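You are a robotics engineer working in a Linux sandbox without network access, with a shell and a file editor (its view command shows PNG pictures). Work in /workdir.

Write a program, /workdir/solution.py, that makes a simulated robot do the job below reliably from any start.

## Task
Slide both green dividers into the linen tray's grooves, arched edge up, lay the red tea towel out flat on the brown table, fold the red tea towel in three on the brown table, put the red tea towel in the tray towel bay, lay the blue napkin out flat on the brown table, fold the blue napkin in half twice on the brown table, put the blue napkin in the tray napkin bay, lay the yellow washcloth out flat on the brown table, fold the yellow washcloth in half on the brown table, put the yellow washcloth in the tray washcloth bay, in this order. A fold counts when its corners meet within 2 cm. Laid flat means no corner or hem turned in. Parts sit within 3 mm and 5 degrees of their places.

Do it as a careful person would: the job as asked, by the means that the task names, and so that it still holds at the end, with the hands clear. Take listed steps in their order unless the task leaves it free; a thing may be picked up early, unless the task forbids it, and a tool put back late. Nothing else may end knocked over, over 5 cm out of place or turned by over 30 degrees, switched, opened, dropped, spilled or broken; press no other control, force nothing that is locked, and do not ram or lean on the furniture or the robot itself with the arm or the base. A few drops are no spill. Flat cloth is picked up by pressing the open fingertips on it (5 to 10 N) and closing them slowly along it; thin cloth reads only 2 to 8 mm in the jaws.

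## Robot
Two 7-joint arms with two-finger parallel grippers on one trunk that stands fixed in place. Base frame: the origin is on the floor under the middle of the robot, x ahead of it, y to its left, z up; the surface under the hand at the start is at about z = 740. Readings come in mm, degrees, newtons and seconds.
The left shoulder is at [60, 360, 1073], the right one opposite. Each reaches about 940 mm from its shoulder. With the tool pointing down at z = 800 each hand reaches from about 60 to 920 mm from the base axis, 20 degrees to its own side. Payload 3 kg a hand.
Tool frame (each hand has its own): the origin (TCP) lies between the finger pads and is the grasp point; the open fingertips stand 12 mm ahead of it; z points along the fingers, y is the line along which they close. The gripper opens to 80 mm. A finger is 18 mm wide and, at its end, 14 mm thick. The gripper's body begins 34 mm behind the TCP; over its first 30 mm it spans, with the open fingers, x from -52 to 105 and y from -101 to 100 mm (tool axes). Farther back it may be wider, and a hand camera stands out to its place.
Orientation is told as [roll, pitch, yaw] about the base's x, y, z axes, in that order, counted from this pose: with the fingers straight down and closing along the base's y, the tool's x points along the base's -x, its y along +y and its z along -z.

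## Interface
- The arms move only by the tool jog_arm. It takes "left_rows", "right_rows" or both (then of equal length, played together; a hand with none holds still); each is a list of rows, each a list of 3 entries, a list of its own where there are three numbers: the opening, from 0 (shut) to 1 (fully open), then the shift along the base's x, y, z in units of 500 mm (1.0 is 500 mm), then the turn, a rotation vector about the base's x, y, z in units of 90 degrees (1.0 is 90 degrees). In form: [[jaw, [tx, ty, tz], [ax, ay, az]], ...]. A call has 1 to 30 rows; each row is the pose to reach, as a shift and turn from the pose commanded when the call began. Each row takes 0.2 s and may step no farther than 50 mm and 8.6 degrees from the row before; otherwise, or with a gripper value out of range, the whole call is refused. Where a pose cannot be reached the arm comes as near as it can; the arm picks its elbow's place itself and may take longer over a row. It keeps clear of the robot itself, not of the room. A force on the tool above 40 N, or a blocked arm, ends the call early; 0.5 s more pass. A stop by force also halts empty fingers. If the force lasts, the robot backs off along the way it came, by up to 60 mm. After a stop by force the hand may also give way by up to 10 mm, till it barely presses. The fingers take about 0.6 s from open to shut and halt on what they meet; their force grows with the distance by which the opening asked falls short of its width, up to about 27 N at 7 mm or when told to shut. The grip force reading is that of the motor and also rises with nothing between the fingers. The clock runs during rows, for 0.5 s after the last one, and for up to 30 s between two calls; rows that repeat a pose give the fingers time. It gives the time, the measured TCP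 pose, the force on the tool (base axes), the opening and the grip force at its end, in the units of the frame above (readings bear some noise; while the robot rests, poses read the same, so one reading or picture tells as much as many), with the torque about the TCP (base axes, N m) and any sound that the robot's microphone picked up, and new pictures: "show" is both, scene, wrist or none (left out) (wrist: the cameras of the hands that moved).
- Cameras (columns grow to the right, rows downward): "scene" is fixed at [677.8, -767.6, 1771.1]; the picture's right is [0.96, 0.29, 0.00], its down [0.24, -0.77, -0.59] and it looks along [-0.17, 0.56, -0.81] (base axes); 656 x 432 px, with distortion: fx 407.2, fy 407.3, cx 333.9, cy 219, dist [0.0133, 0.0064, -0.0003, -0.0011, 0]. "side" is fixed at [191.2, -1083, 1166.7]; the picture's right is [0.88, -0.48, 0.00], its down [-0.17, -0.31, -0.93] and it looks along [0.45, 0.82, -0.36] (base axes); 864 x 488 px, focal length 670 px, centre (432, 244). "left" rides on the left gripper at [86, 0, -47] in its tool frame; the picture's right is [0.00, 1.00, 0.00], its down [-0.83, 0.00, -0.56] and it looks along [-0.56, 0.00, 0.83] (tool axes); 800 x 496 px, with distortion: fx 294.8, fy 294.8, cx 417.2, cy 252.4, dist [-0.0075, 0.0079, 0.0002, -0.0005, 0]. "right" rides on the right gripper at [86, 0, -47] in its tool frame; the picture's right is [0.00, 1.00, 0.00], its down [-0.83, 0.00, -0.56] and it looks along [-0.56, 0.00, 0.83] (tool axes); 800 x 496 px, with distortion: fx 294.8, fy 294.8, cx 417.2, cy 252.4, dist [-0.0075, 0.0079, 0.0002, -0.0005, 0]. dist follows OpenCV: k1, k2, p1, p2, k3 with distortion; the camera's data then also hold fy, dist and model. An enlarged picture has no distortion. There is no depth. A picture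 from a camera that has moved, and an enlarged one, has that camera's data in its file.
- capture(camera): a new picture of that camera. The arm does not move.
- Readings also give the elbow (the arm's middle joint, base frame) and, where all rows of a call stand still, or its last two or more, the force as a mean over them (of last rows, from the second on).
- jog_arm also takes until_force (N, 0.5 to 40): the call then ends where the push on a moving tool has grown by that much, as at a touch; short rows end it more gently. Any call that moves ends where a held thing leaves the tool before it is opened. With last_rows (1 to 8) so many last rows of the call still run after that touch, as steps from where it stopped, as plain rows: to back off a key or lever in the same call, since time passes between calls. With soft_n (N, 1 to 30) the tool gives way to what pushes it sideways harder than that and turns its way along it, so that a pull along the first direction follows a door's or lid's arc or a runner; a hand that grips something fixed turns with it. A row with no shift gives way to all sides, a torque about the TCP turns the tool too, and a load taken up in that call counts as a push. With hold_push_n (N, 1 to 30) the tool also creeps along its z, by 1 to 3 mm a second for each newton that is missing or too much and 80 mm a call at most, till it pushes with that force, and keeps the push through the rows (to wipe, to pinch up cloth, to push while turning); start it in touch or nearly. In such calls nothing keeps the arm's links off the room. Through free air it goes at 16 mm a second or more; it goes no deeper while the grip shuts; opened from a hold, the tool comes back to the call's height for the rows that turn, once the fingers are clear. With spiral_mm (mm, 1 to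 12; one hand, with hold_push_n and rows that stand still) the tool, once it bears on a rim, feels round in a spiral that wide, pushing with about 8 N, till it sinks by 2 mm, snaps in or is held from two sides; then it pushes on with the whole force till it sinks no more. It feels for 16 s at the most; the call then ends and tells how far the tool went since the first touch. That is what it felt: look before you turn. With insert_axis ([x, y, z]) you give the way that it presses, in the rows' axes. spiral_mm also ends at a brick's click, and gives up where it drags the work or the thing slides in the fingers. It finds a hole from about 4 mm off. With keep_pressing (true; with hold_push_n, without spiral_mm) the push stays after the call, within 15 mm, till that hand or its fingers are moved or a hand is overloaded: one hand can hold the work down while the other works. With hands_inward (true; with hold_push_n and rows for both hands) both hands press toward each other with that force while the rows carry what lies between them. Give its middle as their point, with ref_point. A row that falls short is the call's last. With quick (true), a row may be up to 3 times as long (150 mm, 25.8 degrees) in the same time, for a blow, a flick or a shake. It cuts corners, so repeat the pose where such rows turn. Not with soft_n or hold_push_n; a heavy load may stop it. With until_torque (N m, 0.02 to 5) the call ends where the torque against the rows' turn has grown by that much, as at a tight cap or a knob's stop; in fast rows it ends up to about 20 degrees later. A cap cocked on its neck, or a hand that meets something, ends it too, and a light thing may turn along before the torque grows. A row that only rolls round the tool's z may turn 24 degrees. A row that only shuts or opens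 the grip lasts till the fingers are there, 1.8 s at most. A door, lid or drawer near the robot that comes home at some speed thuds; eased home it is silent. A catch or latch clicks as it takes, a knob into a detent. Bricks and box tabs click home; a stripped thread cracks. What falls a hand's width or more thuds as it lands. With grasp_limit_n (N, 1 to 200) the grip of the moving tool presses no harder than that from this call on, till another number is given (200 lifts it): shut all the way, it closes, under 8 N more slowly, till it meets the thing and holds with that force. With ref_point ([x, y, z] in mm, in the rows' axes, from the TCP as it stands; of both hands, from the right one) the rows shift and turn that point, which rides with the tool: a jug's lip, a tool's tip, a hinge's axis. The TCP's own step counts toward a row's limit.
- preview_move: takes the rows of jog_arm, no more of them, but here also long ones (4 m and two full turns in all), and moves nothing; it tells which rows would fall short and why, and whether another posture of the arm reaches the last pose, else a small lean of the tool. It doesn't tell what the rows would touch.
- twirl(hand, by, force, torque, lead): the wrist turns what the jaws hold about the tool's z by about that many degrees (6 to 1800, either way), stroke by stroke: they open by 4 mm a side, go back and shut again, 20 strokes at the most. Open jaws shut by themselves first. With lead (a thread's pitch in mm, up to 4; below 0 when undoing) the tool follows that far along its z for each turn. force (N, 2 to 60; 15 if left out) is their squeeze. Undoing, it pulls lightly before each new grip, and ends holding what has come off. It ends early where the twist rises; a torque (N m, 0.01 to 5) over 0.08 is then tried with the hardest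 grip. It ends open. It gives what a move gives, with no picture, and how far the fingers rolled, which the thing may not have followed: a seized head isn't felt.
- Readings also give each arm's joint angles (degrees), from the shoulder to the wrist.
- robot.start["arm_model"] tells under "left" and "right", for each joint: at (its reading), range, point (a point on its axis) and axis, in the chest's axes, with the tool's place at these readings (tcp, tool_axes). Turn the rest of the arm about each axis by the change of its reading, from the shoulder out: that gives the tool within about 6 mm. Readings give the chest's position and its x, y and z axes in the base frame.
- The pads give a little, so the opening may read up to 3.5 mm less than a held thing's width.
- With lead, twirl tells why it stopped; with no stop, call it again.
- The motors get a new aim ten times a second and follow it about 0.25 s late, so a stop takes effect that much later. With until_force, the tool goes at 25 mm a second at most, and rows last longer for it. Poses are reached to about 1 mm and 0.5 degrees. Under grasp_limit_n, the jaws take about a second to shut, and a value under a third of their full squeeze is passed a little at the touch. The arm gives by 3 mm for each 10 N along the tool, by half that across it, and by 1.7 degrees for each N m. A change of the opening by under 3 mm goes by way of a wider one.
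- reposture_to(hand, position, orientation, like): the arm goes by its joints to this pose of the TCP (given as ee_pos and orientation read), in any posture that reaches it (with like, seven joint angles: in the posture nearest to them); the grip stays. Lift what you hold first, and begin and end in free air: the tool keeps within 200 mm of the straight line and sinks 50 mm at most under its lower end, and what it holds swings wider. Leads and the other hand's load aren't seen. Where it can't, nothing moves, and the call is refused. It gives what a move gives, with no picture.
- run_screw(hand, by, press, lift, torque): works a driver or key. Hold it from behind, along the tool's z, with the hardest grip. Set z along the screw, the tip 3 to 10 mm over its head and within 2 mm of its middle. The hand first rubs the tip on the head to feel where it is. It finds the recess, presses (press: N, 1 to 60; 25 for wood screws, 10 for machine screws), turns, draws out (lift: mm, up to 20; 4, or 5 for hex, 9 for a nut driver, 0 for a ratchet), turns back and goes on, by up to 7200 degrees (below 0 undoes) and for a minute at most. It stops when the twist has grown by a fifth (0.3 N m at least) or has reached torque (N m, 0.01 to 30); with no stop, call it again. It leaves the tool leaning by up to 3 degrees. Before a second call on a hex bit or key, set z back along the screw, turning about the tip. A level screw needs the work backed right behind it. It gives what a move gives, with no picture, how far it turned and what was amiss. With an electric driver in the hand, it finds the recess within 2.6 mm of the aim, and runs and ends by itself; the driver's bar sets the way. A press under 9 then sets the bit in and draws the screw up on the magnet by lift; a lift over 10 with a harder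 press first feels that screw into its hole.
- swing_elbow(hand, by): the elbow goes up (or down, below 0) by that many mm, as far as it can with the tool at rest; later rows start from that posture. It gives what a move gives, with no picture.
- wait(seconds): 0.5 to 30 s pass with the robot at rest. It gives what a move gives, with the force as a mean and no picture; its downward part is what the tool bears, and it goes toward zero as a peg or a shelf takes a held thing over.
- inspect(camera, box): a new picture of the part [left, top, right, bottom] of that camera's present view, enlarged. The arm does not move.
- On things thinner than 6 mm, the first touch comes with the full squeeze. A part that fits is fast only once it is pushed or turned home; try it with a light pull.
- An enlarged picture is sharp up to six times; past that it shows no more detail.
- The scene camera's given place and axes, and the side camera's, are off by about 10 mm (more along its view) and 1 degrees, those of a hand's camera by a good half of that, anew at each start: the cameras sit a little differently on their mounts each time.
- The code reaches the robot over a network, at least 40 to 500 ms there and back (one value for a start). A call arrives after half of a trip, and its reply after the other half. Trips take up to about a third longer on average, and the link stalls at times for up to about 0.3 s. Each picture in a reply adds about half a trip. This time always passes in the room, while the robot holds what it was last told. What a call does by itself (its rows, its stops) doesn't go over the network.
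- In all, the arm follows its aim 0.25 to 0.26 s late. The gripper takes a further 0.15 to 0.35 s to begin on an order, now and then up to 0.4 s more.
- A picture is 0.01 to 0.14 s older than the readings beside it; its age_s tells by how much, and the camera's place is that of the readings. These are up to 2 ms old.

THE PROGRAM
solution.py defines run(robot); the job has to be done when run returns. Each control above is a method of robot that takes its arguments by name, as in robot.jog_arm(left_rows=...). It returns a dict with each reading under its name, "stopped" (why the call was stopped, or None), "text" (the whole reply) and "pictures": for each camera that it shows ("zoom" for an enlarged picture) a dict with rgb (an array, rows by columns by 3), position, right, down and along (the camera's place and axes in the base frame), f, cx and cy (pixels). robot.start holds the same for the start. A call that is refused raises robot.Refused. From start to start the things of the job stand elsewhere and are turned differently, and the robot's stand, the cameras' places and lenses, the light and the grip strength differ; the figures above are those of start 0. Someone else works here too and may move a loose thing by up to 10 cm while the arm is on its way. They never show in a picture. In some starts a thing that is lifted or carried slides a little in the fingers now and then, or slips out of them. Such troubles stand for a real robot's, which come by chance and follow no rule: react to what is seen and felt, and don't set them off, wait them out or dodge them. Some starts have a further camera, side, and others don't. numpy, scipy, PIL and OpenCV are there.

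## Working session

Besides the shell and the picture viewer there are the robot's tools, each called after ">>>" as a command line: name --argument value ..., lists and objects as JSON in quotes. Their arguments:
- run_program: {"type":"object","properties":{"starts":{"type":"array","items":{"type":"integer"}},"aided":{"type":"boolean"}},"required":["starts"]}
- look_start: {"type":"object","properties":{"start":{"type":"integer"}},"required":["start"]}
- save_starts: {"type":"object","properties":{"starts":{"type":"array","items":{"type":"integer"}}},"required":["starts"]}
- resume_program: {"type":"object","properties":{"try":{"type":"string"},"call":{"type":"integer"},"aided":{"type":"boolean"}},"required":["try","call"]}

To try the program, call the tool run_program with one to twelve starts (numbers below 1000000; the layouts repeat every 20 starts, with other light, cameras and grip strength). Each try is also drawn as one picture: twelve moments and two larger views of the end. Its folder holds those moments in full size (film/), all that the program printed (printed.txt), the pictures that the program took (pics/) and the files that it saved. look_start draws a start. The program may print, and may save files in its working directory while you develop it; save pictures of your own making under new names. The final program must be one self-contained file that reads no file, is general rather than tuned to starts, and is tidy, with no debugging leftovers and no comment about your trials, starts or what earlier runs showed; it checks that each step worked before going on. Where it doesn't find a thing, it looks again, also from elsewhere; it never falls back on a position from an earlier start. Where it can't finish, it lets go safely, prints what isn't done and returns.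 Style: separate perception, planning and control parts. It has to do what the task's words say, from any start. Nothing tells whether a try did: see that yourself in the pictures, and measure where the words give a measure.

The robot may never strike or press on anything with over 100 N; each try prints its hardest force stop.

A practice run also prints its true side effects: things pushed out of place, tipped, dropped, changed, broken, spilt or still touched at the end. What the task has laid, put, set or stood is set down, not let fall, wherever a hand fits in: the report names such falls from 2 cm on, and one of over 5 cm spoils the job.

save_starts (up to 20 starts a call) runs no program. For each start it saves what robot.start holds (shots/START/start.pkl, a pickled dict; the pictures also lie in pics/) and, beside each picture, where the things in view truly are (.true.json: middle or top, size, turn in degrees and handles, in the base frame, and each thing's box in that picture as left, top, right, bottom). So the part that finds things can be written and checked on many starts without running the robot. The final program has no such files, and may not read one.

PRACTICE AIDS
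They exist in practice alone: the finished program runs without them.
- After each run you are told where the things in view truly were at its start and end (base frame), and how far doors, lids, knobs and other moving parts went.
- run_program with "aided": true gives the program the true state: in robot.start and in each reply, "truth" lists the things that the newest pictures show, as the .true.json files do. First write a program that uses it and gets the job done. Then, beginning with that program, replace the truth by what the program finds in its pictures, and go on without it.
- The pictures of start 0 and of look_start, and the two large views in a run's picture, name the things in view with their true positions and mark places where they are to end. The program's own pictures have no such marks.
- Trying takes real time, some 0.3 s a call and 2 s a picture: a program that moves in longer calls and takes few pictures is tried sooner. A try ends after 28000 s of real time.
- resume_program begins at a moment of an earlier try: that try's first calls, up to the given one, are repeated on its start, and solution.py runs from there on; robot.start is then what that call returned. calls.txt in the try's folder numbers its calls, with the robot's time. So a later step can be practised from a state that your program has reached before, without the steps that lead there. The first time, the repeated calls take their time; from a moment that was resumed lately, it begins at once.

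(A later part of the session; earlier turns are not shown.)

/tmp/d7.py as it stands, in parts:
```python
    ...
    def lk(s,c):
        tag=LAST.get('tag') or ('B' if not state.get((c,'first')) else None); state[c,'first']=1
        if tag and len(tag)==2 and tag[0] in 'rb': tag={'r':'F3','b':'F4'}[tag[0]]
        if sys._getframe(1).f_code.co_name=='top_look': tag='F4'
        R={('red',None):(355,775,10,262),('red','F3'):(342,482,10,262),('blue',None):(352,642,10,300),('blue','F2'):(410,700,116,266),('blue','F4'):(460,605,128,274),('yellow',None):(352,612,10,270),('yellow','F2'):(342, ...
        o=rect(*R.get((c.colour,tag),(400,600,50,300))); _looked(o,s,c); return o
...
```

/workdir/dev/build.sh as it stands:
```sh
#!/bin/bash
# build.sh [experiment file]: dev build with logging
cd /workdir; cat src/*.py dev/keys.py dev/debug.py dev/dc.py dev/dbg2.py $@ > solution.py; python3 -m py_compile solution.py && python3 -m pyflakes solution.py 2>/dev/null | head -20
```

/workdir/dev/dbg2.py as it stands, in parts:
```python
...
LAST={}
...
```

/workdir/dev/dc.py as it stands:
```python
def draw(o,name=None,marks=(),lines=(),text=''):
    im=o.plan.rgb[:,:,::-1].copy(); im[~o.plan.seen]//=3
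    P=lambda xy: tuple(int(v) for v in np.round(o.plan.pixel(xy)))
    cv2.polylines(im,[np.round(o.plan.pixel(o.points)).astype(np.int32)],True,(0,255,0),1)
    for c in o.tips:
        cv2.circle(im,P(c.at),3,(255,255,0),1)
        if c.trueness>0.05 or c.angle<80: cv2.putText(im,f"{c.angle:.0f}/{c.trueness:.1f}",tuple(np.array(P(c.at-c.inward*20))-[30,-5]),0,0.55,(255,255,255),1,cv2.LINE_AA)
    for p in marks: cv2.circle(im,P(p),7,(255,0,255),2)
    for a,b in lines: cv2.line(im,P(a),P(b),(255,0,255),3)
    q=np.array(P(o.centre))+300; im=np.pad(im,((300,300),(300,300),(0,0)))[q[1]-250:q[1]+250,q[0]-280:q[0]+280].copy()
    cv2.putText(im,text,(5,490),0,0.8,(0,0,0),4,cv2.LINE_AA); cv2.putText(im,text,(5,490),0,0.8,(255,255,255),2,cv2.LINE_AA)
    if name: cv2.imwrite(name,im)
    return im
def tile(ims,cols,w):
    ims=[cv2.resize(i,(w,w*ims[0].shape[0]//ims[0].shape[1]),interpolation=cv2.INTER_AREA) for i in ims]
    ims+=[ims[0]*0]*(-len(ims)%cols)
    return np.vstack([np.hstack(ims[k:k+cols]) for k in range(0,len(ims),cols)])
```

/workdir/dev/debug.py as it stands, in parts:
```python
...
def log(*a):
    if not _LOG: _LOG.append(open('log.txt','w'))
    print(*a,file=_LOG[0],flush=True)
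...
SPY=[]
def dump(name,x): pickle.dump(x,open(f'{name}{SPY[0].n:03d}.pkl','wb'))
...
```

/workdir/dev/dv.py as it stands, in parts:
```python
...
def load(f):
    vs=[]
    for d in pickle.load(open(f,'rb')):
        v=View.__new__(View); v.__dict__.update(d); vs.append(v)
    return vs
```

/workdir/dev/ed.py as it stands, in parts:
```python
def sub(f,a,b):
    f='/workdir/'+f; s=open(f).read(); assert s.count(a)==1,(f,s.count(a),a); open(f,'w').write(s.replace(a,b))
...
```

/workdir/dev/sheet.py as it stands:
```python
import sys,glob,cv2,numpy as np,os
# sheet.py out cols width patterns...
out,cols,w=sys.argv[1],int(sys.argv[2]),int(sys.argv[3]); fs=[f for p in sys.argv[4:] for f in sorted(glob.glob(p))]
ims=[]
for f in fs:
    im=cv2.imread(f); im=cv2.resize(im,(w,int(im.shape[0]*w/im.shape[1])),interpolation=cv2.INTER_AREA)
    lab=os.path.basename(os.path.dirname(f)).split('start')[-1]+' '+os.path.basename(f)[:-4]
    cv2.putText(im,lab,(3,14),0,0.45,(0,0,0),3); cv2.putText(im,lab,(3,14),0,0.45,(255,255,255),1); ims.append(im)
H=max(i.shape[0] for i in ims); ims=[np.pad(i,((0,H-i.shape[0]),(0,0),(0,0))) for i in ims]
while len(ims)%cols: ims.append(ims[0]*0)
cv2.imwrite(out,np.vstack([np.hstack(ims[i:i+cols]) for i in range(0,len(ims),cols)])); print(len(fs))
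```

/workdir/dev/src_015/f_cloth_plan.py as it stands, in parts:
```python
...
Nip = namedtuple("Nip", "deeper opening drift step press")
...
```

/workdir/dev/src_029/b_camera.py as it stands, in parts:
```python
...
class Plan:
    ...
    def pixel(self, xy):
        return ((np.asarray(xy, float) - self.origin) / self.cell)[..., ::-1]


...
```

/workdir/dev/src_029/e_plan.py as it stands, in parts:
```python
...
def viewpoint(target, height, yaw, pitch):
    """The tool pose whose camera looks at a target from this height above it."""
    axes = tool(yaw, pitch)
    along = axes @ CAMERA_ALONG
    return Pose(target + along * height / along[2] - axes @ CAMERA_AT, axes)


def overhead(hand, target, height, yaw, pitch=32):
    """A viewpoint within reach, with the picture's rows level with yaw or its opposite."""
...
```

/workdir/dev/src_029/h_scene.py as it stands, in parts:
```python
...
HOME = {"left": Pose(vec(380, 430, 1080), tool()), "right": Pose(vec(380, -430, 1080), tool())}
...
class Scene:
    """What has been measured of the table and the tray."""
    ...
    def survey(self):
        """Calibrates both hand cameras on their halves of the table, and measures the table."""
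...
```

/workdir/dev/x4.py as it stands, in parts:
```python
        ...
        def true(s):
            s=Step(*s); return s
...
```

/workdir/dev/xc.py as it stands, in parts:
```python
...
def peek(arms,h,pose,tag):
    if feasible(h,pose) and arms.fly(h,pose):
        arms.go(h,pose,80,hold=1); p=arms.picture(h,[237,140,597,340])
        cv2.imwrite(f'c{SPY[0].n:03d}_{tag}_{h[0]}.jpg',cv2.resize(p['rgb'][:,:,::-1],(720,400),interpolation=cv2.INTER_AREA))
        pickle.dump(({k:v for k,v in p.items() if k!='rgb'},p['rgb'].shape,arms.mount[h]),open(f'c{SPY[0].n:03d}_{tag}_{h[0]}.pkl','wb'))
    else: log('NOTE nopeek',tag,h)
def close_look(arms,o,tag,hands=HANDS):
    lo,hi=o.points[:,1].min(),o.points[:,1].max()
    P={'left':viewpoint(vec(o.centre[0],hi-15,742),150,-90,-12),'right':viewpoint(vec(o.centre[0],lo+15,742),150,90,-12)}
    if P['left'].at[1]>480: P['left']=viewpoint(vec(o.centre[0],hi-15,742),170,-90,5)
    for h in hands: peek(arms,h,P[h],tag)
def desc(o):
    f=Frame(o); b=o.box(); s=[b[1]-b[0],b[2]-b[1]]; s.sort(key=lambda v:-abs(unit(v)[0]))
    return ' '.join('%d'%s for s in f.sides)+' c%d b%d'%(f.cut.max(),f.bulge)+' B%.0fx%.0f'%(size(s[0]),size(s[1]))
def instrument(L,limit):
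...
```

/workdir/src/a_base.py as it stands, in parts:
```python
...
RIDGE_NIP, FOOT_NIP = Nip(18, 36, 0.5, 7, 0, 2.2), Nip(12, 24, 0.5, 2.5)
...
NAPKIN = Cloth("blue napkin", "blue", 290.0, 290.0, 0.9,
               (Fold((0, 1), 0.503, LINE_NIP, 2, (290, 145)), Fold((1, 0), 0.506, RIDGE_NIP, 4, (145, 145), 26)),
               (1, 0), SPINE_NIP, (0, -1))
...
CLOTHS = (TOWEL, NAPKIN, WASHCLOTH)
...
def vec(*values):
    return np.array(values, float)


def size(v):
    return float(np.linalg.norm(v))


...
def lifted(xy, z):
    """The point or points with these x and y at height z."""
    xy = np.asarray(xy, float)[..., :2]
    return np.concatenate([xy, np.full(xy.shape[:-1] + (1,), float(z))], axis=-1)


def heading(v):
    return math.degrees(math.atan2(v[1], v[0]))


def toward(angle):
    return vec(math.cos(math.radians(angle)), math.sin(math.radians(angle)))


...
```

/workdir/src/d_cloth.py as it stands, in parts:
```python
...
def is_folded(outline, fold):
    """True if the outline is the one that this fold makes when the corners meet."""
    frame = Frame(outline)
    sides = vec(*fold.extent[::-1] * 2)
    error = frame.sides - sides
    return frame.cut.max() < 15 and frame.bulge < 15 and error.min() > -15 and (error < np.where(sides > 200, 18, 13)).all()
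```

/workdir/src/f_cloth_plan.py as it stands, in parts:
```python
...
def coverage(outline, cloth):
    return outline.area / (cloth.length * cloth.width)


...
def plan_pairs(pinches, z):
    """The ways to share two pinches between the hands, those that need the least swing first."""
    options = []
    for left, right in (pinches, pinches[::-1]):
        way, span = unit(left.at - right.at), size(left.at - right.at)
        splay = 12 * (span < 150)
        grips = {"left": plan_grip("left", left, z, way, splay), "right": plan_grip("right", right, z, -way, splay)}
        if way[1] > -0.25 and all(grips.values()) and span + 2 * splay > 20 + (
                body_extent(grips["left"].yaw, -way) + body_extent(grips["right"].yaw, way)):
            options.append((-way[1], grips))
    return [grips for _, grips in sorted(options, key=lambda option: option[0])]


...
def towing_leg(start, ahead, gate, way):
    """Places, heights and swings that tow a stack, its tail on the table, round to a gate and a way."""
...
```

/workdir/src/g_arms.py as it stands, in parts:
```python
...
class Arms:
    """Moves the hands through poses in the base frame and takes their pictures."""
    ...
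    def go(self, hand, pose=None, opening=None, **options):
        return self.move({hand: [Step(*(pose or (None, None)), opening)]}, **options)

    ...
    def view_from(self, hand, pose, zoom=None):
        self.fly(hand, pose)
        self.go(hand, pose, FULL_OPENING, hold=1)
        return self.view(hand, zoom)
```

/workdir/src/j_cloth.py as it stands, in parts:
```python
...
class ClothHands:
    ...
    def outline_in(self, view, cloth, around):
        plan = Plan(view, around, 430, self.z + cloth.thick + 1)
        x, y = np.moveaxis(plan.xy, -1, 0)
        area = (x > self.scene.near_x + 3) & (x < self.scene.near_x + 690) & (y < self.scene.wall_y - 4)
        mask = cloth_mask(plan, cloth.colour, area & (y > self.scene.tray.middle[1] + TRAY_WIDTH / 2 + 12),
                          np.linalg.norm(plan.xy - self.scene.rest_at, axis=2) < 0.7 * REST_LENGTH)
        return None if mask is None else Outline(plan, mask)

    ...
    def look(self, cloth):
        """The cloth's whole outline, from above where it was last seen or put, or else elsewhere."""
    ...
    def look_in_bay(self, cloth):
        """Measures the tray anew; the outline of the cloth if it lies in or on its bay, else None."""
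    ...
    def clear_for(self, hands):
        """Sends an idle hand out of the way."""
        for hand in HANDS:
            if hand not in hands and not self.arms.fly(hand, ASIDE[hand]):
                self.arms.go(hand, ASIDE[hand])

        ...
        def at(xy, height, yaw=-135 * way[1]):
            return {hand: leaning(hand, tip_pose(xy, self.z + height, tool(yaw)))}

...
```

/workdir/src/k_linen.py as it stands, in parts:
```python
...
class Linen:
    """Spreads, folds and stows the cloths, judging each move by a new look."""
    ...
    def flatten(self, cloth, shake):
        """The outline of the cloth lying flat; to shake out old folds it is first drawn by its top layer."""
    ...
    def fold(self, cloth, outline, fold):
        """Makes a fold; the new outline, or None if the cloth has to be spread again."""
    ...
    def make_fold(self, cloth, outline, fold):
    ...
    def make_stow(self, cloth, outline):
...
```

```bash
cd /workdir; cat > /tmp/e3.py <<'EOF'
from ed import *
F='src/f_cloth_plan.py'
sub(F,'''        splay = 12 * (span < 150)
''','''        if left.at[1] > 290 and 9 < heading(way) < 53 and span < 330:
            continue  # The right hand would crowd the left elbow out against the wall.
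        splay = 12 * (span < 150)
''')
EOF
PYTHONPATH=dev python3 /tmp/e3.py; cat >> dev/xc.py <<'EOF'
def top_look(H,c,tag):
    arms=H.arms; o=H.look(c); log('NOTE far',is_folded(o,c.folds[-1]),desc(o)); spot=H.places[c]; H.clear_for(['right'])
    v=arms.view_from('right',overhead('right',lifted(spot,H.z),290 if c is NAPKIN else 330,180 if c is NAPKIN else 180),0.6)
    o2=H.outline_in(v,c,spot); o2=o2 if o2 and not o2.cut_off else o
    i,j=np.round(o2.plan.pixel(o2.centre)).astype(int)[::-1]; r=115 if c is NAPKIN else 160
    im=o2.plan.rgb[i-r:i+r,j-r:j+r,::-1]; pickle.dump((cv2.imencode('.png',im)[1],np.packbits(o2.mask[i-r:i+r,j-r:j+r])),open(f'top{SPY[0].n:03d}{c.colour[0]}.pkl','wb'))
    im=cv2.resize(im,(460,460),interpolation=cv2.INTER_CUBIC)
    cv2.putText(im,desc(o2),(5,452),0,.65,(255,255,255),2); cv2.imwrite(f't{SPY[0].n:03d}_{tag}.jpg',im); log('NOTE top',tag,desc(o2))
    close_look(arms,o,tag,['right']); return o
EOF
cat > dev/x15.py <<'EOF'

LIMIT=335
E,B,G=(36,26,24,2.5),(42,26,26,2.5),(32,28,20,1.5)
PLAN={0:E,5:G,9:E,10:B,11:G,16:E,17:B,19:E,6:None,7:None,15:None,1:None}
_flat=is_flat
def is_flat(o,c,l): return _flat(o,c,l+3)
def EXP(robot,key):
    global FOOT_NIP
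    T,N,W=CLOTHS
    arms,scene=bare_scene(robot); L=Linen(arms,scene); instrument(L,LIMIT); H=L.hands
    if PLAN[key]:
        w1,draw,w2,p2=PLAN[key]; c=N; FOOT_NIP=Nip(w2/2,w2,.5,p2)
        o=L.fold(N,L.flatten(N,shake=False),N.folds[0]); LAST['two']=True
        L.make_fold(N,o,N.folds[1]._replace(nip=Nip(w1/2,w1,.5,7,0,2.2),draw=draw))
    else:
        c=T; Linen.PATIENCE=LIMIT+40; o=L.flatten(T,shake=False); LAST['two']=True; L.make_fold(T,o,T.folds[0])
    LAST['two']=False
    o=top_look(H,c,'F')
    if coverage(o,c)>1.3/c.folds[-1].layers or arms.reading['t']>LIMIT+95: return
    L.make_stow(c,o); H.look_in_bay(c); b=scene.tray.bay(CLOTHS.index(c))
    peek(arms,'right',viewpoint(vec(b[0]-25,b[1]+55,752),170,-65,-8) if c is N else viewpoint(vec(b[0],b[1]+115,752),190,-90,4),'bay')
def bare_scene(robot):
    arms=Arms(robot); scene=Scene(arms); scene.survey(); arms.go("left", HOME["left"]); scene.rest_y=40; scene.rest_at=vec(780,-140)
    log('scene',scene.table_z,scene.near_x,scene.wall_y,scene.rest_y); return arms,scene
EOF
dev/build.sh dev/xc.py dev/x15.py; cd /tmp; sed -i "s/=='top_look': tag='F4'/=='top_look': tag='F%d'%c.folds[-1].layers/" d7.py; python3 d7.py 0 6; cat > /tmp/tw.py <<'EOF'
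exec(open('/workdir/dev/dry.py').read())
for st,ah,bay,w in (((535,150),0,(625,-480),-90),((535,150),12,(600,-470),-80),((535,150),-12,(650,-490),-100),((520,150),0,(575,-430),-100),((520,150),0,(575,-430),-80)):
    way=toward(w); r=towing_leg(vec(*st),toward(ah),vec(*bay)-205*way,way)
    T=[p-72*toward(ah+s) for p,h,s in r]
    print([round(size(b-a)/max(abs(math.radians(q[2]-p[2])),1e-3)) for a,b,p,q in zip(T,T[1:],r,r[1:])]); print([(*p.round().astype(int).tolist(),round(s)) for p,h,s in r[::2]])
EOF
python3 /tmp/tw.py; cd /workdir; python3 - <<'EOF'
import json,glob
for s in (0,5,9,10,11,16,17,19,4,13,14):
    f=glob.glob(f'shots/{s}/pics/*scene.true.json') or glob.glob(f'shots/{s}/*scene*.true.json')
    T=json.load(open(f[0])); T=T if isinstance(T,list) else T.get('things',T)
    print(s,[(t['name'][:16],[round(x) for x in (t.get('middle') or t.get('top') or t.get('centre') or t.get('center'))[:2]],t.get('turn')) for t in T if any(k in t['name'] for k in('divider','rest','tray'))and 'bay' not in t['name']])
EOF
```

```text
0
  122
  0
6
  108
  0
[240, 177, 136, 113, 105, 110, 128, 164, 222, 309, 438, 622, 882, 1247, 1759, 2481]
[(535, 150, 0), (576, 131, -12), (603, 98, -29), (616, 56, -49), (621, 10, -65), (624, -42, -76), (626, -105, -83), (626, -182, -87), (625, -275, -90)]
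[217, 99, 46, 28, 28, 48, 105, 252, 720, 6494, 2182, 1313, 1109, 1053, 1058, 1101]
[(535, 150, 0), (573, 136, -15), (577, 84, -53), (550, 42, -89), (538, 7, -101), (534, -40, -103), (537, -101, -101), (546, -177, -97), (564, -268, -92)]
[414, 392, 365, 336, 308, 284, 265, 253, 248, 252, 266, 293, 333, 391, 470, 575]
[(535, 150, 0), (579, 129, -7), (622, 99, -15), (661, 59, -26), (690, 9, -38), (708, -51, -52), (714, -119, -66), (707, -197, -78), (686, -288, -88)]
[479, 350, 262, 201, 160, 133, 120, 119, 130, 155, 198, 265, 361, 495, 677, 917]
[(520, 150, 0), (564, 140, -6), (603, 119, -17), (631, 84, -33), (644, 40, -52), (646, -10, -70), (641, -68, -84), (630, -139, -93), (611, -228, -100)]
[361, 152, 65, 32, 24, 34, 71, 183, 654, 5089, 1075, 832, 799, 837, 919, 1036]
[(520, 150, 0), (556, 136, -10), (562, 94, -39), (531, 53, -78), (514, 25, -92), (510, -15, -94), (512, -69, -90), (521, -139, -85), (539, -228, -80)]
0 [('tray divider', [779, -143], None), ('tray divider', [827, -142], None), ('slotted rest', [803, -142], None), ('linen tray', [625, -480], None)]
5 [('tray divider', [786, -131], None), ('tray divider', [834, -129], None), ('linen tray', [625, -480], None), ('slotted rest', [810, -130], None)]
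9 [('tray divider', [700, -126], None), ('tray divider', [745, -143], None), ('slotted rest', [722, -135], None)]
10 [('tray divider', [765, -152], None), ('tray divider', [812, -159], None), ('linen tray', [625, -480], None), ('slotted rest', [789, -156], None)]
11 [('tray divider', [762, -142], None), ('tray divider', [808, -129], None), ('slotted rest', [785, -136], None), ('linen tray', [625, -480], None)]
16 [('tray divider', [715, -157], None), ('tray divider', [758, -136], None), ('slotted rest', [736, -147], None), ('linen tray', [625, -480], None)]
17 [('tray divider', [763, -152], None), ('tray divider', [811, -157], None), ('linen tray', [625, -480], None), ('slotted rest', [787, -154], None)]
19 [('tray divider', [715, -118], None), ('tray divider', [758, -139], None), ('slotted rest', [736, -128], None), ('linen tray', [625, -480], None)]
4 [('tray divider', [728, -74], None), ('tray divider', [776, -75], None), ('linen tray', [575, -430], None), ('slotted rest', [752, -75], None)]
13 [('tray divider', [690, -80], None), ('tray divider', [737, -89], None), ('slotted rest', [713, -85], None), ('linen tray', [575, -430], None)]
14 [('tray divider', [715, -87], None), ('tray divider', [761, -76], None), ('slotted rest', [738, -82], None), ('linen tray', [575, -430], None)]
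```

```bash
cd /workdir; python3 - <<'EOF'
import json,glob
for s in range(20):
    f=glob.glob(f'shots/{s}/pics/*scene.true.json') or glob.glob(f'shots/{s}/*scene*.true.json')
    T=json.load(open(f[0])); T=T if isinstance(T,list) else T.get('things',T)
    if s==0: print(T[0])
    print(s,[(t['name'][:9],[round(x) for x in (t.get('middle') or t.get('top') or t.get('centre') or t.get('center'))[:2]],[v for k,v in t.items() if 'turn' in k or 'yaw' in k]) for t in T if any(k in t['name'] for k in('rest','linen tray'))and 'bay' not in t['name']])
EOF
```

```text
{'name': 'tray divider', 'centre': [779.0, -143.0, 771.0], 'size': [10.0, 292.0, 52.0], 'yaw': 1.0, 'tilt': 0, 'foot_top_z': [745.0, 797.0], 'box': [425, 218, 445, 314]}
0 [('slotted r', [803, -142], [-89.0]), ('linen tra', [625, -480], [0.0])]
1 [('slotted r', [675, -151], [-81.0]), ('linen tra', [625, -480], [0.0])]
2 [('slotted r', [704, -142], [-66.0]), ('linen tra', [625, -480], [0.0])]
3 [('slotted r', [668, -118], [-90.0]), ('linen tra', [625, -480], [0.0])]
4 [('linen tra', [575, -430], [0.0]), ('slotted r', [752, -75], [-91.0])]
5 [('linen tra', [625, -480], [0.0]), ('slotted r', [810, -130], [-88.0])]
6 [('slotted r', [798, -136], [-74.0]), ('linen tra', [625, -480], [0.0])]
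7 [('linen tra', [625, -480], [0.0]), ('slotted r', [814, -135], [-83.0])]
8 [('slotted r', [638, -152], [-70.0]), ('linen tra', [625, -480], [0.0])]
9 [('slotted r', [722, -135], [-110.0])]
10 [('linen tra', [625, -480], [0.0]), ('slotted r', [789, -156], [-99.0])]
11 [('slotted r', [785, -136], [-74.0]), ('linen tra', [625, -480], [0.0])]
12 [('slotted r', [674, -158], [-91.0]), ('linen tra', [625, -480], [0.0])]
13 [('slotted r', [713, -85], [-101.0]), ('linen tra', [575, -430], [0.0])]
14 [('slotted r', [738, -82], [-77.0]), ('linen tra', [575, -430], [0.0])]
15 [('slotted r', [743, -135], [-96.0]), ('linen tra', [625, -480], [0.0])]
16 [('slotted r', [736, -147], [-63.0]), ('linen tra', [625, -480], [0.0])]
17 [('linen tra', [625, -480], [0.0]), ('slotted r', [787, -154], [-96.0])]
18 [('linen tra', [625, -480], [0.0]), ('slotted r', [705, -128], [-116.0])]
19 [('slotted r', [736, -128], [-116.0]), ('linen tra', [625, -480], [0.0])]
```

```bash
cd /workdir; python3 - <<'EOF'
s=open('dev/x15.py').read()
s=s.replace("PLAN={0:E,5:G,9:E,10:B,11:G,16:E,17:B,19:E,6:None,7:None,15:None,1:None}","PLAN={0:E,5:G,4:E,10:B,11:G,6:E,17:E,7:B,9:None,16:None,15:None,1:None}")
s=s.replace("scene.rest_y=40; scene.rest_at=vec(780,-140)","d=scene.tray.middle-(625,-480); scene.rest_y=40+d[1]; scene.rest_at=vec(780,-140)+d")
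open('dev/x15.py','w').write(s)
EOF
dev/build.sh dev/xc.py dev/x15.py
```

```text
(no output)
```

>>> run_program --starts '[0,5,4,10,11,6,17,7,9,16,15,1]' --aided true

```text
start 0: the program ran to its end; ended at 346 s after 135 calls; force stops 0; side effects: none; picture: runs/030_start0/film.png
truly, at the start (base frame, mm): tray divider middle [779.0, -143.0, 771.0], turned 1.0 degrees; tray divider middle [827.0, -142.0, 771.0], turned 1.0 degrees; red tea towel middle [449.0, 341.0, 761.0]; brown table top [655.0, -60.0, 740.0], turned 90.0 degrees; tray towel bay top [434.0, -480.0, 748.0], turned 90.0 degrees; blue napkin middle [675.0, 374.0, 756.0]; tray napkin bay top [625.0, -480.0, 748.0], turned 90.0 degrees; yellow washcloth middle [716.0, 123.0, 758.0]; tray washcloth bay top [817.0, -480.0, 748.0], turned 90.0 degrees; slotted rest middle [803.0, -142.0, 750.0], turned -89.0 degrees; linen tray middle [625.0, -480.0, 762.0], turned 0.0 degrees
truly, at the end (base frame, mm): tray divider middle [779.0, -143.0, 771.0], turned 1.0 degrees; tray divider middle [827.0, -142.0, 771.0], turned 1.0 degrees; red tea towel middle [455.0, 505.0, 758.0]; brown table top [655.0, -60.0, 740.0], turned 90.0 degrees; tray towel bay top [434.0, -480.0, 748.0], turned 90.0 degrees; blue napkin middle [620.0, -472.0, 753.0]; tray napkin bay top [625.0, -480.0, 748.0], turned 90.0 degrees; yellow washcloth middle [709.0, 491.0, 761.0]; tray washcloth bay top [817.0, -480.0, 748.0], turned 90.0 degrees; linen tray middle [625.0, -480.0, 762.0], turned 0.0 degrees; slotted rest middle [803.0, -142.0, 750.0], turned -89.0 degrees

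start 5: the program ran to its end; ended at 344 s after 139 calls; force stops 0; side effects: none; picture: runs/030_start5/film.png
truly, at the start (base frame, mm): tray divider middle [786.0, -131.0, 771.0], turned 2.0 degrees; tray divider middle [834.0, -129.0, 771.0], turned 2.0 degrees; red tea towel middle [449.0, 340.0, 761.0]; brown table top [655.0, -60.0, 740.0], turned 90.0 degrees; tray towel bay top [434.0, -480.0, 748.0], turned 90.0 degrees; blue napkin middle [675.0, 374.0, 756.0]; tray napkin bay top [625.0, -480.0, 748.0], turned 90.0 degrees; yellow washcloth middle [716.0, 122.0, 758.0]; tray washcloth bay top [817.0, -480.0, 748.0], turned 90.0 degrees; linen tray middle [625.0, -480.0, 762.0], turned 0.0 degrees; slotted rest middle [810.0, -130.0, 750.0], turned -88.0 degrees
truly, at the end (base frame, mm): tray divider middle [786.0, -131.0, 771.0], turned 2.0 degrees; tray divider middle [834.0, -129.0, 771.0], turned 2.0 degrees; red tea towel middle [467.0, 495.0, 759.0]; brown table top [655.0, -60.0, 740.0], turned 90.0 degrees; tray towel bay top [434.0, -480.0, 748.0], turned 90.0 degrees; blue napkin middle [644.0, -446.0, 755.0]; tray napkin bay top [625.0, -480.0, 748.0], turned 90.0 degrees; yellow washcloth middle [717.0, 490.0, 758.0]; tray washcloth bay top [817.0, -480.0, 748.0], turned 90.0 degrees; linen tray middle [625.0, -480.0, 762.0], turned 0.0 degrees; slotted rest middle [810.0, -130.0, 750.0], turned -88.0 degrees

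start 4: the program ran to its end; ended at 355 s after 111 calls; force stops 1, the hardest at 40 N; side effects: none; picture: runs/030_start4/film.png
truly, at the start (base frame, mm): tray divider middle [728.0, -74.0, 771.0], turned -1.0 degrees; tray divider middle [776.0, -75.0, 771.0], turned -1.0 degrees; red tea towel middle [399.0, 390.0, 761.0]; brown table top [605.0, -10.0, 740.0], turned 90.0 degrees; tray towel bay top [384.0, -430.0, 748.0], turned 90.0 degrees; blue napkin middle [625.0, 424.0, 756.0]; tray napkin bay top [575.0, -430.0, 748.0], turned 90.0 degrees; yellow washcloth middle [666.0, 172.0, 758.0]; tray washcloth bay top [767.0, -430.0, 748.0], turned 90.0 degrees; linen tray middle [575.0, -430.0, 762.0], turned 0.0 degrees; slotted rest middle [752.0, -75.0, 750.0], turned -91.0 degrees
truly, at the end (base frame, mm): tray divider middle [728.0, -74.0, 771.0], turned -1.0 degrees; tray divider middle [776.0, -75.0, 771.0], turned -1.0 degrees; red tea towel middle [415.0, 540.0, 758.0]; brown table top [605.0, -10.0, 740.0], turned 90.0 degrees; tray towel bay top [384.0, -430.0, 748.0], turned 90.0 degrees; blue napkin middle [570.0, 307.0, 743.0]; tray napkin bay top [575.0, -430.0, 748.0], turned 90.0 degrees; yellow washcloth middle [678.0, 523.0, 759.0]; tray washcloth bay top [767.0, -430.0, 748.0], turned 90.0 degrees; slotted rest middle [752.0, -75.0, 750.0], turned -91.0 degrees
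ST['two']=True
               ~~~~~~~~~^^^^^^^^^^^^^^^
  File "solution.py", line 2096, in _w
    r=g(*a,**k); after(r,*a,**k); return r
  File "solution.py", line 1951, in flatten
    raise Unfinished(f"the {cloth.name} would not lie flat")
<run_path>.Unfinished: the blue napkin would not lie flat

start 10: the program ran to its end; ended at 359 s after 135 calls; force stops 0; side effects: none; picture: runs/030_start10/film.png
truly, at the start (base frame, mm): tray divider middle [765.0, -152.0, 771.0], turned -9.0 degrees; tray divider middle [812.0, -159.0, 771.0], turned -9.0 degrees; red tea towel middle [449.0, 340.0, 761.0]; brown table top [655.0, -60.0, 740.0], turned 90.0 degrees; tray towel bay top [434.0, -480.0, 748.0], turned 90.0 degrees; blue napkin middle [675.0, 374.0, 756.0]; tray napkin bay top [625.0, -480.0, 748.0], turned 90.0 degrees; yellow washcloth middle [716.0, 122.0, 758.0]; tray washcloth bay top [817.0, -480.0, 748.0], turned 90.0 degrees; linen tray middle [625.0, -480.0, 762.0], turned 0.0 degrees; slotted rest middle [789.0, -156.0, 750.0], turned -99.0 degrees
truly, at the end (base frame, mm): tray divider middle [765.0, -152.0, 771.0], turned -9.0 degrees; tray divider middle [812.0, -159.0, 771.0], turned -9.0 degrees; red tea towel middle [463.0, 498.0, 758.0]; brown table top [655.0, -60.0, 740.0], turned 90.0 degrees; tray towel bay top [434.0, -480.0, 748.0], turned 90.0 degrees; blue napkin middle [619.0, -470.0, 752.0]; tray napkin bay top [625.0, -480.0, 748.0], turned 90.0 degrees; yellow washcloth middle [723.0, 496.0, 759.0]; tray washcloth bay top [817.0, -480.0, 748.0], turned 90.0 degrees; linen tray middle [625.0, -480.0, 762.0], turned 0.0 degrees; slotted rest middle [789.0, -156.0, 750.0], turned -99.0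 degrees

start 11: the program ran to its end; ended at 366 s after 149 calls; force stops 0; side effects: none; picture: runs/030_start11/film.png
truly, at the start (base frame, mm): tray divider middle [762.0, -142.0, 771.0], turned 16.0 degrees; tray divider middle [808.0, -129.0, 771.0], turned 16.0 degrees; red tea towel middle [449.0, 341.0, 761.0]; brown table top [655.0, -60.0, 740.0], turned 90.0 degrees; tray towel bay top [434.0, -480.0, 748.0], turned 90.0 degrees; blue napkin middle [675.0, 374.0, 756.0]; tray napkin bay top [625.0, -480.0, 748.0], turned 90.0 degrees; yellow washcloth middle [716.0, 123.0, 758.0]; tray washcloth bay top [817.0, -480.0, 748.0], turned 90.0 degrees; slotted rest middle [785.0, -136.0, 750.0], turned -74.0 degrees; linen tray middle [625.0, -480.0, 762.0], turned 0.0 degrees
truly, at the end (base frame, mm): tray divider middle [762.0, -142.0, 771.0], turned 16.0 degrees; tray divider middle [808.0, -129.0, 771.0], turned 16.0 degrees; red tea towel middle [482.0, 463.0, 758.0]; brown table top [655.0, -60.0, 740.0], turned 90.0 degrees; tray towel bay top [434.0, -480.0, 748.0], turned 90.0 degrees; blue napkin middle [644.0, -459.0, 757.0]; tray napkin bay top [625.0, -480.0, 748.0], turned 90.0 degrees; yellow washcloth middle [729.0, 470.0, 761.0]; tray washcloth bay top [817.0, -480.0, 748.0], turned 90.0 degrees; linen tray middle [625.0, -480.0, 762.0], turned 0.0 degrees; slotted rest middle [785.0, -136.0, 750.0], turned -74.0 degrees

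start 6: the program ran to its end; ended at 364 s after 125 calls; force stops 0; side effects: none; picture: runs/030_start6/film.png
truly, at the start (base frame, mm): tray divider middle [775.0, -142.0, 771.0], turned 16.0 degrees; tray divider middle [821.0, -129.0, 771.0], turned 16.0 degrees; red tea towel middle [449.0, 341.0, 761.0]; brown table top [655.0, -60.0, 740.0], turned 90.0 degrees; tray towel bay top [434.0, -480.0, 748.0], turned 90.0 degrees; blue napkin middle [675.0, 374.0, 756.0]; tray napkin bay top [625.0, -480.0, 748.0], turned 90.0 degrees; yellow washcloth middle [716.0, 123.0, 758.0]; tray washcloth bay top [817.0, -480.0, 748.0], turned 90.0 degrees; slotted rest middle [798.0, -136.0, 750.0], turned -74.0 degrees; linen tray middle [625.0, -480.0, 762.0], turned 0.0 degrees
truly, at the end (base frame, mm): tray divider middle [775.0, -142.0, 771.0], turned 16.0 degrees; tray divider middle [821.0, -129.0, 771.0], turned 16.0 degrees; red tea towel middle [451.0, 489.0, 762.0]; brown table top [655.0, -60.0, 740.0], turned 90.0 degrees; tray towel bay top [434.0, -480.0, 748.0], turned 90.0 degrees; blue napkin middle [548.0, 188.0, 743.0]; tray napkin bay top [625.0, -480.0, 748.0], turned 90.0 degrees; yellow washcloth middle [724.0, 490.0, 761.0]; tray washcloth bay top [817.0, -480.0, 748.0], turned 90.0 degrees; slotted rest middle [798.0, -136.0, 750.0], turned -74.0 degrees

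start 17: the program ran to its end; ended at 448 s after 147 calls; force stops 0; side effects: none; picture: runs/030_start17/film.png
truly, at the start (base frame, mm): tray divider middle [763.0, -152.0, 771.0], turned -6.0 degrees; tray divider middle [811.0, -157.0, 771.0], turned -6.0 degrees; red tea towel middle [449.0, 341.0, 761.0]; brown table top [655.0, -60.0, 740.0], turned 90.0 degrees; tray towel bay top [434.0, -480.0, 748.0], turned 90.0 degrees; blue napkin middle [675.0, 374.0, 756.0]; tray napkin bay top [625.0, -480.0, 748.0], turned 90.0 degrees; yellow washcloth middle [716.0, 123.0, 758.0]; tray washcloth bay top [817.0, -480.0, 748.0], turned 90.0 degrees; linen tray middle [625.0, -480.0, 762.0], turned 0.0 degrees; slotted rest middle [787.0, -154.0, 750.0], turned -96.0 degrees
truly, at the end (base frame, mm): tray divider middle [763.0, -152.0, 771.0], turned -6.0 degrees; tray divider middle [811.0, -157.0, 771.0], turned -6.0 degrees; red tea towel middle [464.0, 500.0, 761.0]; brown table top [655.0, -60.0, 740.0], turned 90.0 degrees; tray towel bay top [434.0, -480.0, 748.0], turned 90.0 degrees; blue napkin middle [519.0, 161.0, 744.0]; tray napkin bay top [625.0, -480.0, 748.0], turned 90.0 degrees; yellow washcloth middle [724.0, 478.0, 758.0]; tray washcloth bay top [817.0, -480.0, 748.0], turned 90.0 degrees; slotted rest middle [787.0, -154.0, 750.0], turned -96.0 degrees

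start 7: the program ran to its end; ended at 338 s after 135 calls; force stops 0; side effects: none; picture: runs/030_start7/film.png
truly, at the start (base frame, mm): tray divider middle [790.0, -138.0, 771.0], turned 7.0 degrees; tray divider middle [838.0, -132.0, 771.0], turned 7.0 degrees; red tea towel middle [449.0, 341.0, 761.0]; brown table top [655.0, -60.0, 740.0], turned 90.0 degrees; tray towel bay top [434.0, -480.0, 748.0], turned 90.0 degrees; blue napkin middle [675.0, 374.0, 756.0]; tray napkin bay top [625.0, -480.0, 748.0], turned 90.0 degrees; yellow washcloth middle [716.0, 123.0, 758.0]; tray washcloth bay top [817.0, -480.0, 748.0], turned 90.0 degrees; linen tray middle [625.0, -480.0, 762.0], turned 0.0 degrees; slotted rest middle [814.0, -135.0, 750.0], turned -83.0 degrees
truly, at the end (base frame, mm): tray divider middle [790.0, -138.0, 771.0], turned 7.0 degrees; tray divider middle [838.0, -132.0, 771.0], turned 7.0 degrees; red tea towel middle [461.0, 495.0, 759.0]; brown table top [655.0, -60.0, 740.0], turned 90.0 degrees; tray towel bay top [434.0, -480.0, 748.0], turned 90.0 degrees; blue napkin middle [624.0, -477.0, 753.0]; tray napkin bay top [625.0, -480.0, 748.0], turned 90.0 degrees; yellow washcloth middle [715.0, 485.0, 759.0]; tray washcloth bay top [817.0, -480.0, 748.0], turned 90.0 degrees; linen tray middle [625.0, -480.0, 762.0], turned 0.0 degrees; slotted rest middle [814.0, -135.0, 750.0], turned -83.0 degrees

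start 9: the program ran to its end; ended at 348 s after 130 calls; force stops 0; side effects: none; picture: runs/030_start9/film.png
truly, at the start (base frame, mm): tray divider middle [700.0, -126.0, 771.0], turned -20.0 degrees; tray divider middle [745.0, -143.0, 771.0], turned -20.0 degrees; red tea towel middle [449.0, 341.0, 761.0]; brown table top [655.0, -60.0, 740.0], turned 90.0 degrees; tray towel bay top [434.0, -480.0, 748.0], turned 90.0 degrees; blue napkin middle [675.0, 374.0, 756.0]; tray napkin bay top [625.0, -480.0, 748.0], turned 90.0 degrees; yellow washcloth middle [716.0, 123.0, 758.0]; tray washcloth bay top [817.0, -480.0, 748.0], turned 90.0 degrees; slotted rest middle [722.0, -135.0, 750.0], turned -110.0 degrees
truly, at the end (base frame, mm): tray divider middle [697.0, -126.0, 779.0], turned -33.0 degrees; tray divider middle [746.0, -152.0, 771.0], turned -27.0 degrees; red tea towel middle [387.0, 220.0, 743.0]; brown table top [655.0, -60.0, 740.0], turned 90.0 degrees; tray towel bay top [434.0, -480.0, 748.0], turned 90.0 degrees; blue napkin middle [718.0, 516.0, 760.0]; tray napkin bay top [625.0, -480.0, 748.0], turned 90.0 degrees; yellow washcloth middle [457.0, 499.0, 760.0]; tray washcloth bay top [817.0, -480.0, 748.0], turned 90.0 degrees; linen tray middle [625.0, -480.0, 762.0], turned 0.0 degrees; slotted rest middle [725.0, -141.0, 750.0], turned -117.0 degrees

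start 16: the program ran to its end; ended at 335 s after 119 calls; force stops 0; side effects: none; picture: runs/030_start16/film.png
truly, at the start (base frame, mm): tray divider middle [715.0, -157.0, 771.0], turned 27.0 degrees; tray divider middle [758.0, -136.0, 771.0], turned 27.0 degrees; red tea towel middle [449.0, 340.0, 761.0]; brown table top [655.0, -60.0, 740.0], turned 90.0 degrees; tray towel bay top [434.0, -480.0, 748.0], turned 90.0 degrees; blue napkin middle [675.0, 374.0, 756.0]; tray napkin bay top [625.0, -480.0, 748.0], turned 90.0 degrees; yellow washcloth middle [716.0, 122.0, 758.0]; tray washcloth bay top [817.0, -480.0, 748.0], turned 90.0 degrees; slotted rest middle [736.0, -147.0, 750.0], turned -63.0 degrees; linen tray middle [625.0, -480.0, 762.0], turned 0.0 degrees
truly, at the end (base frame, mm): tray divider middle [715.0, -157.0, 771.0], turned 27.0 degrees; tray divider middle [758.0, -136.0, 771.0], turned 27.0 degrees; red tea towel middle [385.0, 221.0, 743.0]; brown table top [655.0, -60.0, 740.0], turned 90.0 degrees; tray towel bay top [434.0, -480.0, 748.0], turned 90.0 degrees; blue napkin middle [712.0, 512.0, 759.0]; tray napkin bay top [625.0, -480.0, 748.0], turned 90.0 degrees; yellow washcloth middle [454.0, 496.0, 761.0]; tray washcloth bay top [817.0, -480.0, 748.0], turned 90.0 degrees; linen tray middle [625.0, -480.0, 762.0], turned 0.0 degrees; slotted rest middle [736.0, -147.0, 750.0], turned -63.0 degrees

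start 15: the program ran to its end; ended at 385 s after 125 calls; force stops 1, the hardest at 40 N; side effects: none; picture: runs/030_start15/film.png
truly, at the start (base frame, mm): tray divider middle [719.0, -132.0, 771.0], turned -6.0 degrees; tray divider middle [767.0, -137.0, 771.0], turned -6.0 degrees; red tea towel middle [449.0, 341.0, 761.0]; brown table top [655.0, -60.0, 740.0], turned 90.0 degrees; tray towel bay top [434.0, -480.0, 748.0], turned 90.0 degrees; blue napkin middle [675.0, 374.0, 756.0]; tray napkin bay top [625.0, -480.0, 748.0], turned 90.0 degrees; yellow washcloth middle [716.0, 123.0, 758.0]; tray washcloth bay top [817.0, -480.0, 748.0], turned 90.0 degrees; slotted rest middle [743.0, -135.0, 750.0], turned -96.0 degrees; linen tray middle [625.0, -480.0, 762.0], turned 0.0 degrees
truly, at the end (base frame, mm): tray divider middle [719.0, -135.0, 771.0], turned -6.0 degrees; tray divider middle [767.0, -137.0, 771.0], turned -6.0 degrees; red tea towel middle [464.0, 64.0, 746.0]; brown table top [655.0, -60.0, 740.0], turned 90.0 degrees; tray towel bay top [434.0, -480.0, 748.0], turned 90.0 degrees; blue napkin middle [719.0, 518.0, 758.0]; tray napkin bay top [625.0, -480.0, 748.0], turned 90.0 degrees; yellow washcloth middle [454.0, 497.0, 762.0]; tray washcloth bay top [817.0, -480.0, 748.0], turned 90.0 degrees; slotted rest middle [743.0, -135.0, 750.0], turned -96.0 degrees; linen tray middle [625.0, -480.0, 762.0], turned 0.0 degrees
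                            ~~~~~~~~~^^^^^^^^^^^^^^^
  File "solution.py", line 2096, in _w
    r=g(*a,**k); after(r,*a,**k); return r
  File "solution.py", line 1951, in flatten
    raise Unfinished(f"the {cloth.name} would not lie flat")
<run_path>.Unfinished: the red tea towel would not lie flat

start 1: the program ran to its end; ended at 412 s after 143 calls; force stops 0; side effects: none; picture: runs/030_start1/film.png
truly, at the start (base frame, mm): tray divider middle [652.0, -155.0, 771.0], turned 9.0 degrees; tray divider middle [699.0, -147.0, 771.0], turned 9.0 degrees; red tea towel middle [449.0, 341.0, 761.0]; brown table top [655.0, -60.0, 740.0], turned 90.0 degrees; tray towel bay top [434.0, -480.0, 748.0], turned 90.0 degrees; blue napkin middle [675.0, 374.0, 756.0]; tray napkin bay top [625.0, -480.0, 748.0], turned 90.0 degrees; yellow washcloth middle [716.0, 123.0, 758.0]; tray washcloth bay top [817.0, -480.0, 748.0], turned 90.0 degrees; slotted rest middle [675.0, -151.0, 750.0], turned -81.0 degrees; linen tray middle [625.0, -480.0, 762.0], turned 0.0 degrees
truly, at the end (base frame, mm): tray divider middle [678.0, -151.0, 771.0], turned -6.0 degrees; tray divider middle [726.0, -155.0, 771.0], turned -6.0 degrees; red tea towel middle [514.0, 215.0, 744.0]; brown table top [655.0, -60.0, 740.0], turned 90.0 degrees; tray towel bay top [434.0, -480.0, 748.0], turned 90.0 degrees; blue napkin middle [719.0, 521.0, 758.0]; tray napkin bay top [625.0, -480.0, 748.0], turned 90.0 degrees; yellow washcloth middle [450.0, 498.0, 761.0]; tray washcloth bay top [817.0, -480.0, 748.0], turned 90.0 degrees; slotted rest middle [703.0, -153.0, 750.0], turned -96.0 degrees
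                            ~~~~~~~~~^^^^^^^^^^^^^^^
  File "solution.py", line 2096, in _w
    r=g(*a,**k); after(r,*a,**k); return r
  File "solution.py", line 1951, in flatten
    raise Unfinished(f"the {cloth.name} would not lie flat")
<run_path>.Unfinished: the red tea towel would not lie flat
```

```bash
cd /workdir; python3 dev/ev.py 030 0 5 4 10 11 6 17 7 9 16 15 1 | cut -c1-520; python3 dev/sheet.py v/a.png 5 380 'runs/030*/t[0-9]*.jpg' 'runs/030*/b[0-9]*.jpg'
```

```text
0: r21 sh b39 T y41 sh b39 S b79 S b102 {FLAT 294 290 294 291 c5 b5 B297x298 t=205} gather b53 {FOLD 2 Y 147 298 147 298 c7 b7 B305x149 t=250} gather gather b28 {far N 151 168 149 148 c20 b19 B166x156} {top F 151 167 147 147 c19 b18 B166x156} G[3.8] {back_off open } {BAY 148 138 140 156 c16 b15 B151x154 } t=345.8
5: r20 sh b39 T y41 sh b52 S b59 S b99 {FLAT 285 285 292 287 c4 b8 B296x300 t=197} gather b52 {FOLD 2 Y 146 296 146 297 c6 b5 B302x149 t=241} gather gather b30 {far N 185 155 140 177 c35 b21 B175x180} {top F 188 158 141 180 c32 b19 B177x183} ![113] ![114] ![115] G[1.8] {back_off open } {BAY 86 136 327 310 c151 b43 B176x207 } t=344.1
4: r20 sh b39 T y41 ![34] sh b40 ![47]force SX[0.1,2.0] b37 T b36 SX[2.5,0.0] b38 T b42 T b36 S <shed: the blue napkin would not lie flat> t=355.2
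10: r20 sh b39 T y40 sh b48 S b57 S b101 {FLAT 289 288 294 292 c5 b4 B297x297 t=206} gather b53 {FOLD 2 Y 148 296 147 295 c5 b6 B301x150 t=255} gather gather b28 {far N 150 163 147 145 c10 b10 B162x151} {top F 152 163 146 146 c9 b10 B164x153} G[3.7] {back_off open } {BAY 150 133 141 157 c8 b8 B156x150 } t=358.4
11: r20 sh b39 T y40 sh b44 SX[2.7,0.2] b44 S b59 S b100 {FLAT 286 283 293 290 c4 b6 B292x298 t=225} gather b52 {FOLD 2 Y 145 297 147 296 c5 b5 B299x149 t=270} ![101] gather gather b31 {far N 221 136 137 202 c60 b30 B173x198} {top F 222 138 141 204 c57 b30 B177x201} G[2.3] {back_off open } {BAY 75 139 292 305 c125 b37 B193x188 } t=365.5
6: r20 sh b40 T y41 sh b46 S b73 T b56 S b103 {FLAT 291 296 295 289 c8 b9 B300x296 t=240} gather b53 {FOLD 2 Y 149 295 149 301 c10 b10 B305x151 t=291} gather gatherX[0.2,0.0] b50 {far N 146 298 147 273 c15 b13 B295x151} {top F 146 298 147 273 c15 b13 B295x151} t=363.9
17: r20 sh b38 T y40 sh b55 S b37 S b93 S b99 S b98 {FLAT 293 285 288 278 c10 b8 B295x294 t=327} gather b52 {FOLD 2 Y 147 294 147 295 c7 b7 B300x149 t=378} gather gather b27 {far N 147 159 149 148 c12 b13 B160x151} {top F 150 160 148 148 c13 b13 B160x152} t=447.5
7: r20 sh b38 T y41 sh b39 S b56 S b99 {FLAT 283 289 294 282 c3 b4 B295x297 t=186} gather b52 {FOLD 2 Y 143 302 146 295 c5 b4 B304x149 t=232} gather gather b28 {far N 153 172 146 144 c18 b18 B168x154} {top F 154 173 146 145 c18 b17 B169x156} G[3.1] {back_off open } {BAY 146 143 141 146 c16 b17 B150x162 } t=337.8
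9: b38 sh r20 T y41 sh r39 S r56 S r97 SXNone r97 S r98 {FLAT 256 409 255 401 c7 b9 B415x259 t=267} gather r35 {far Y 263 145 254 135 c4 b6 B145x266} {top F 262 144 254 136 c3 b7 B144x268} t=347.6
16: b39 sh r20 T y41 sh r47 S r59 S r97 S r100 {FLAT 254 410 256 412 c6 b5 B414x259 t=254} gather r36 {far Y 259 148 264 138 c3 b3 B148x266} {top F 259 148 264 138 c3 b3 B148x266} t=334.4
15: b38 sh r20 T y41 sh r42 S r64 S r86 S ![85]force r86 T r31 S r88 T <ed: the red tea towel would not lie flat> t=384.9
1: b39 sh r20 T y41 sh r40 S r65 T r36 T r46 S r48 TX[0.0] r47 S r51 T r45 S <ed: the red tea towel would not lie flat> t=411.7
14
```

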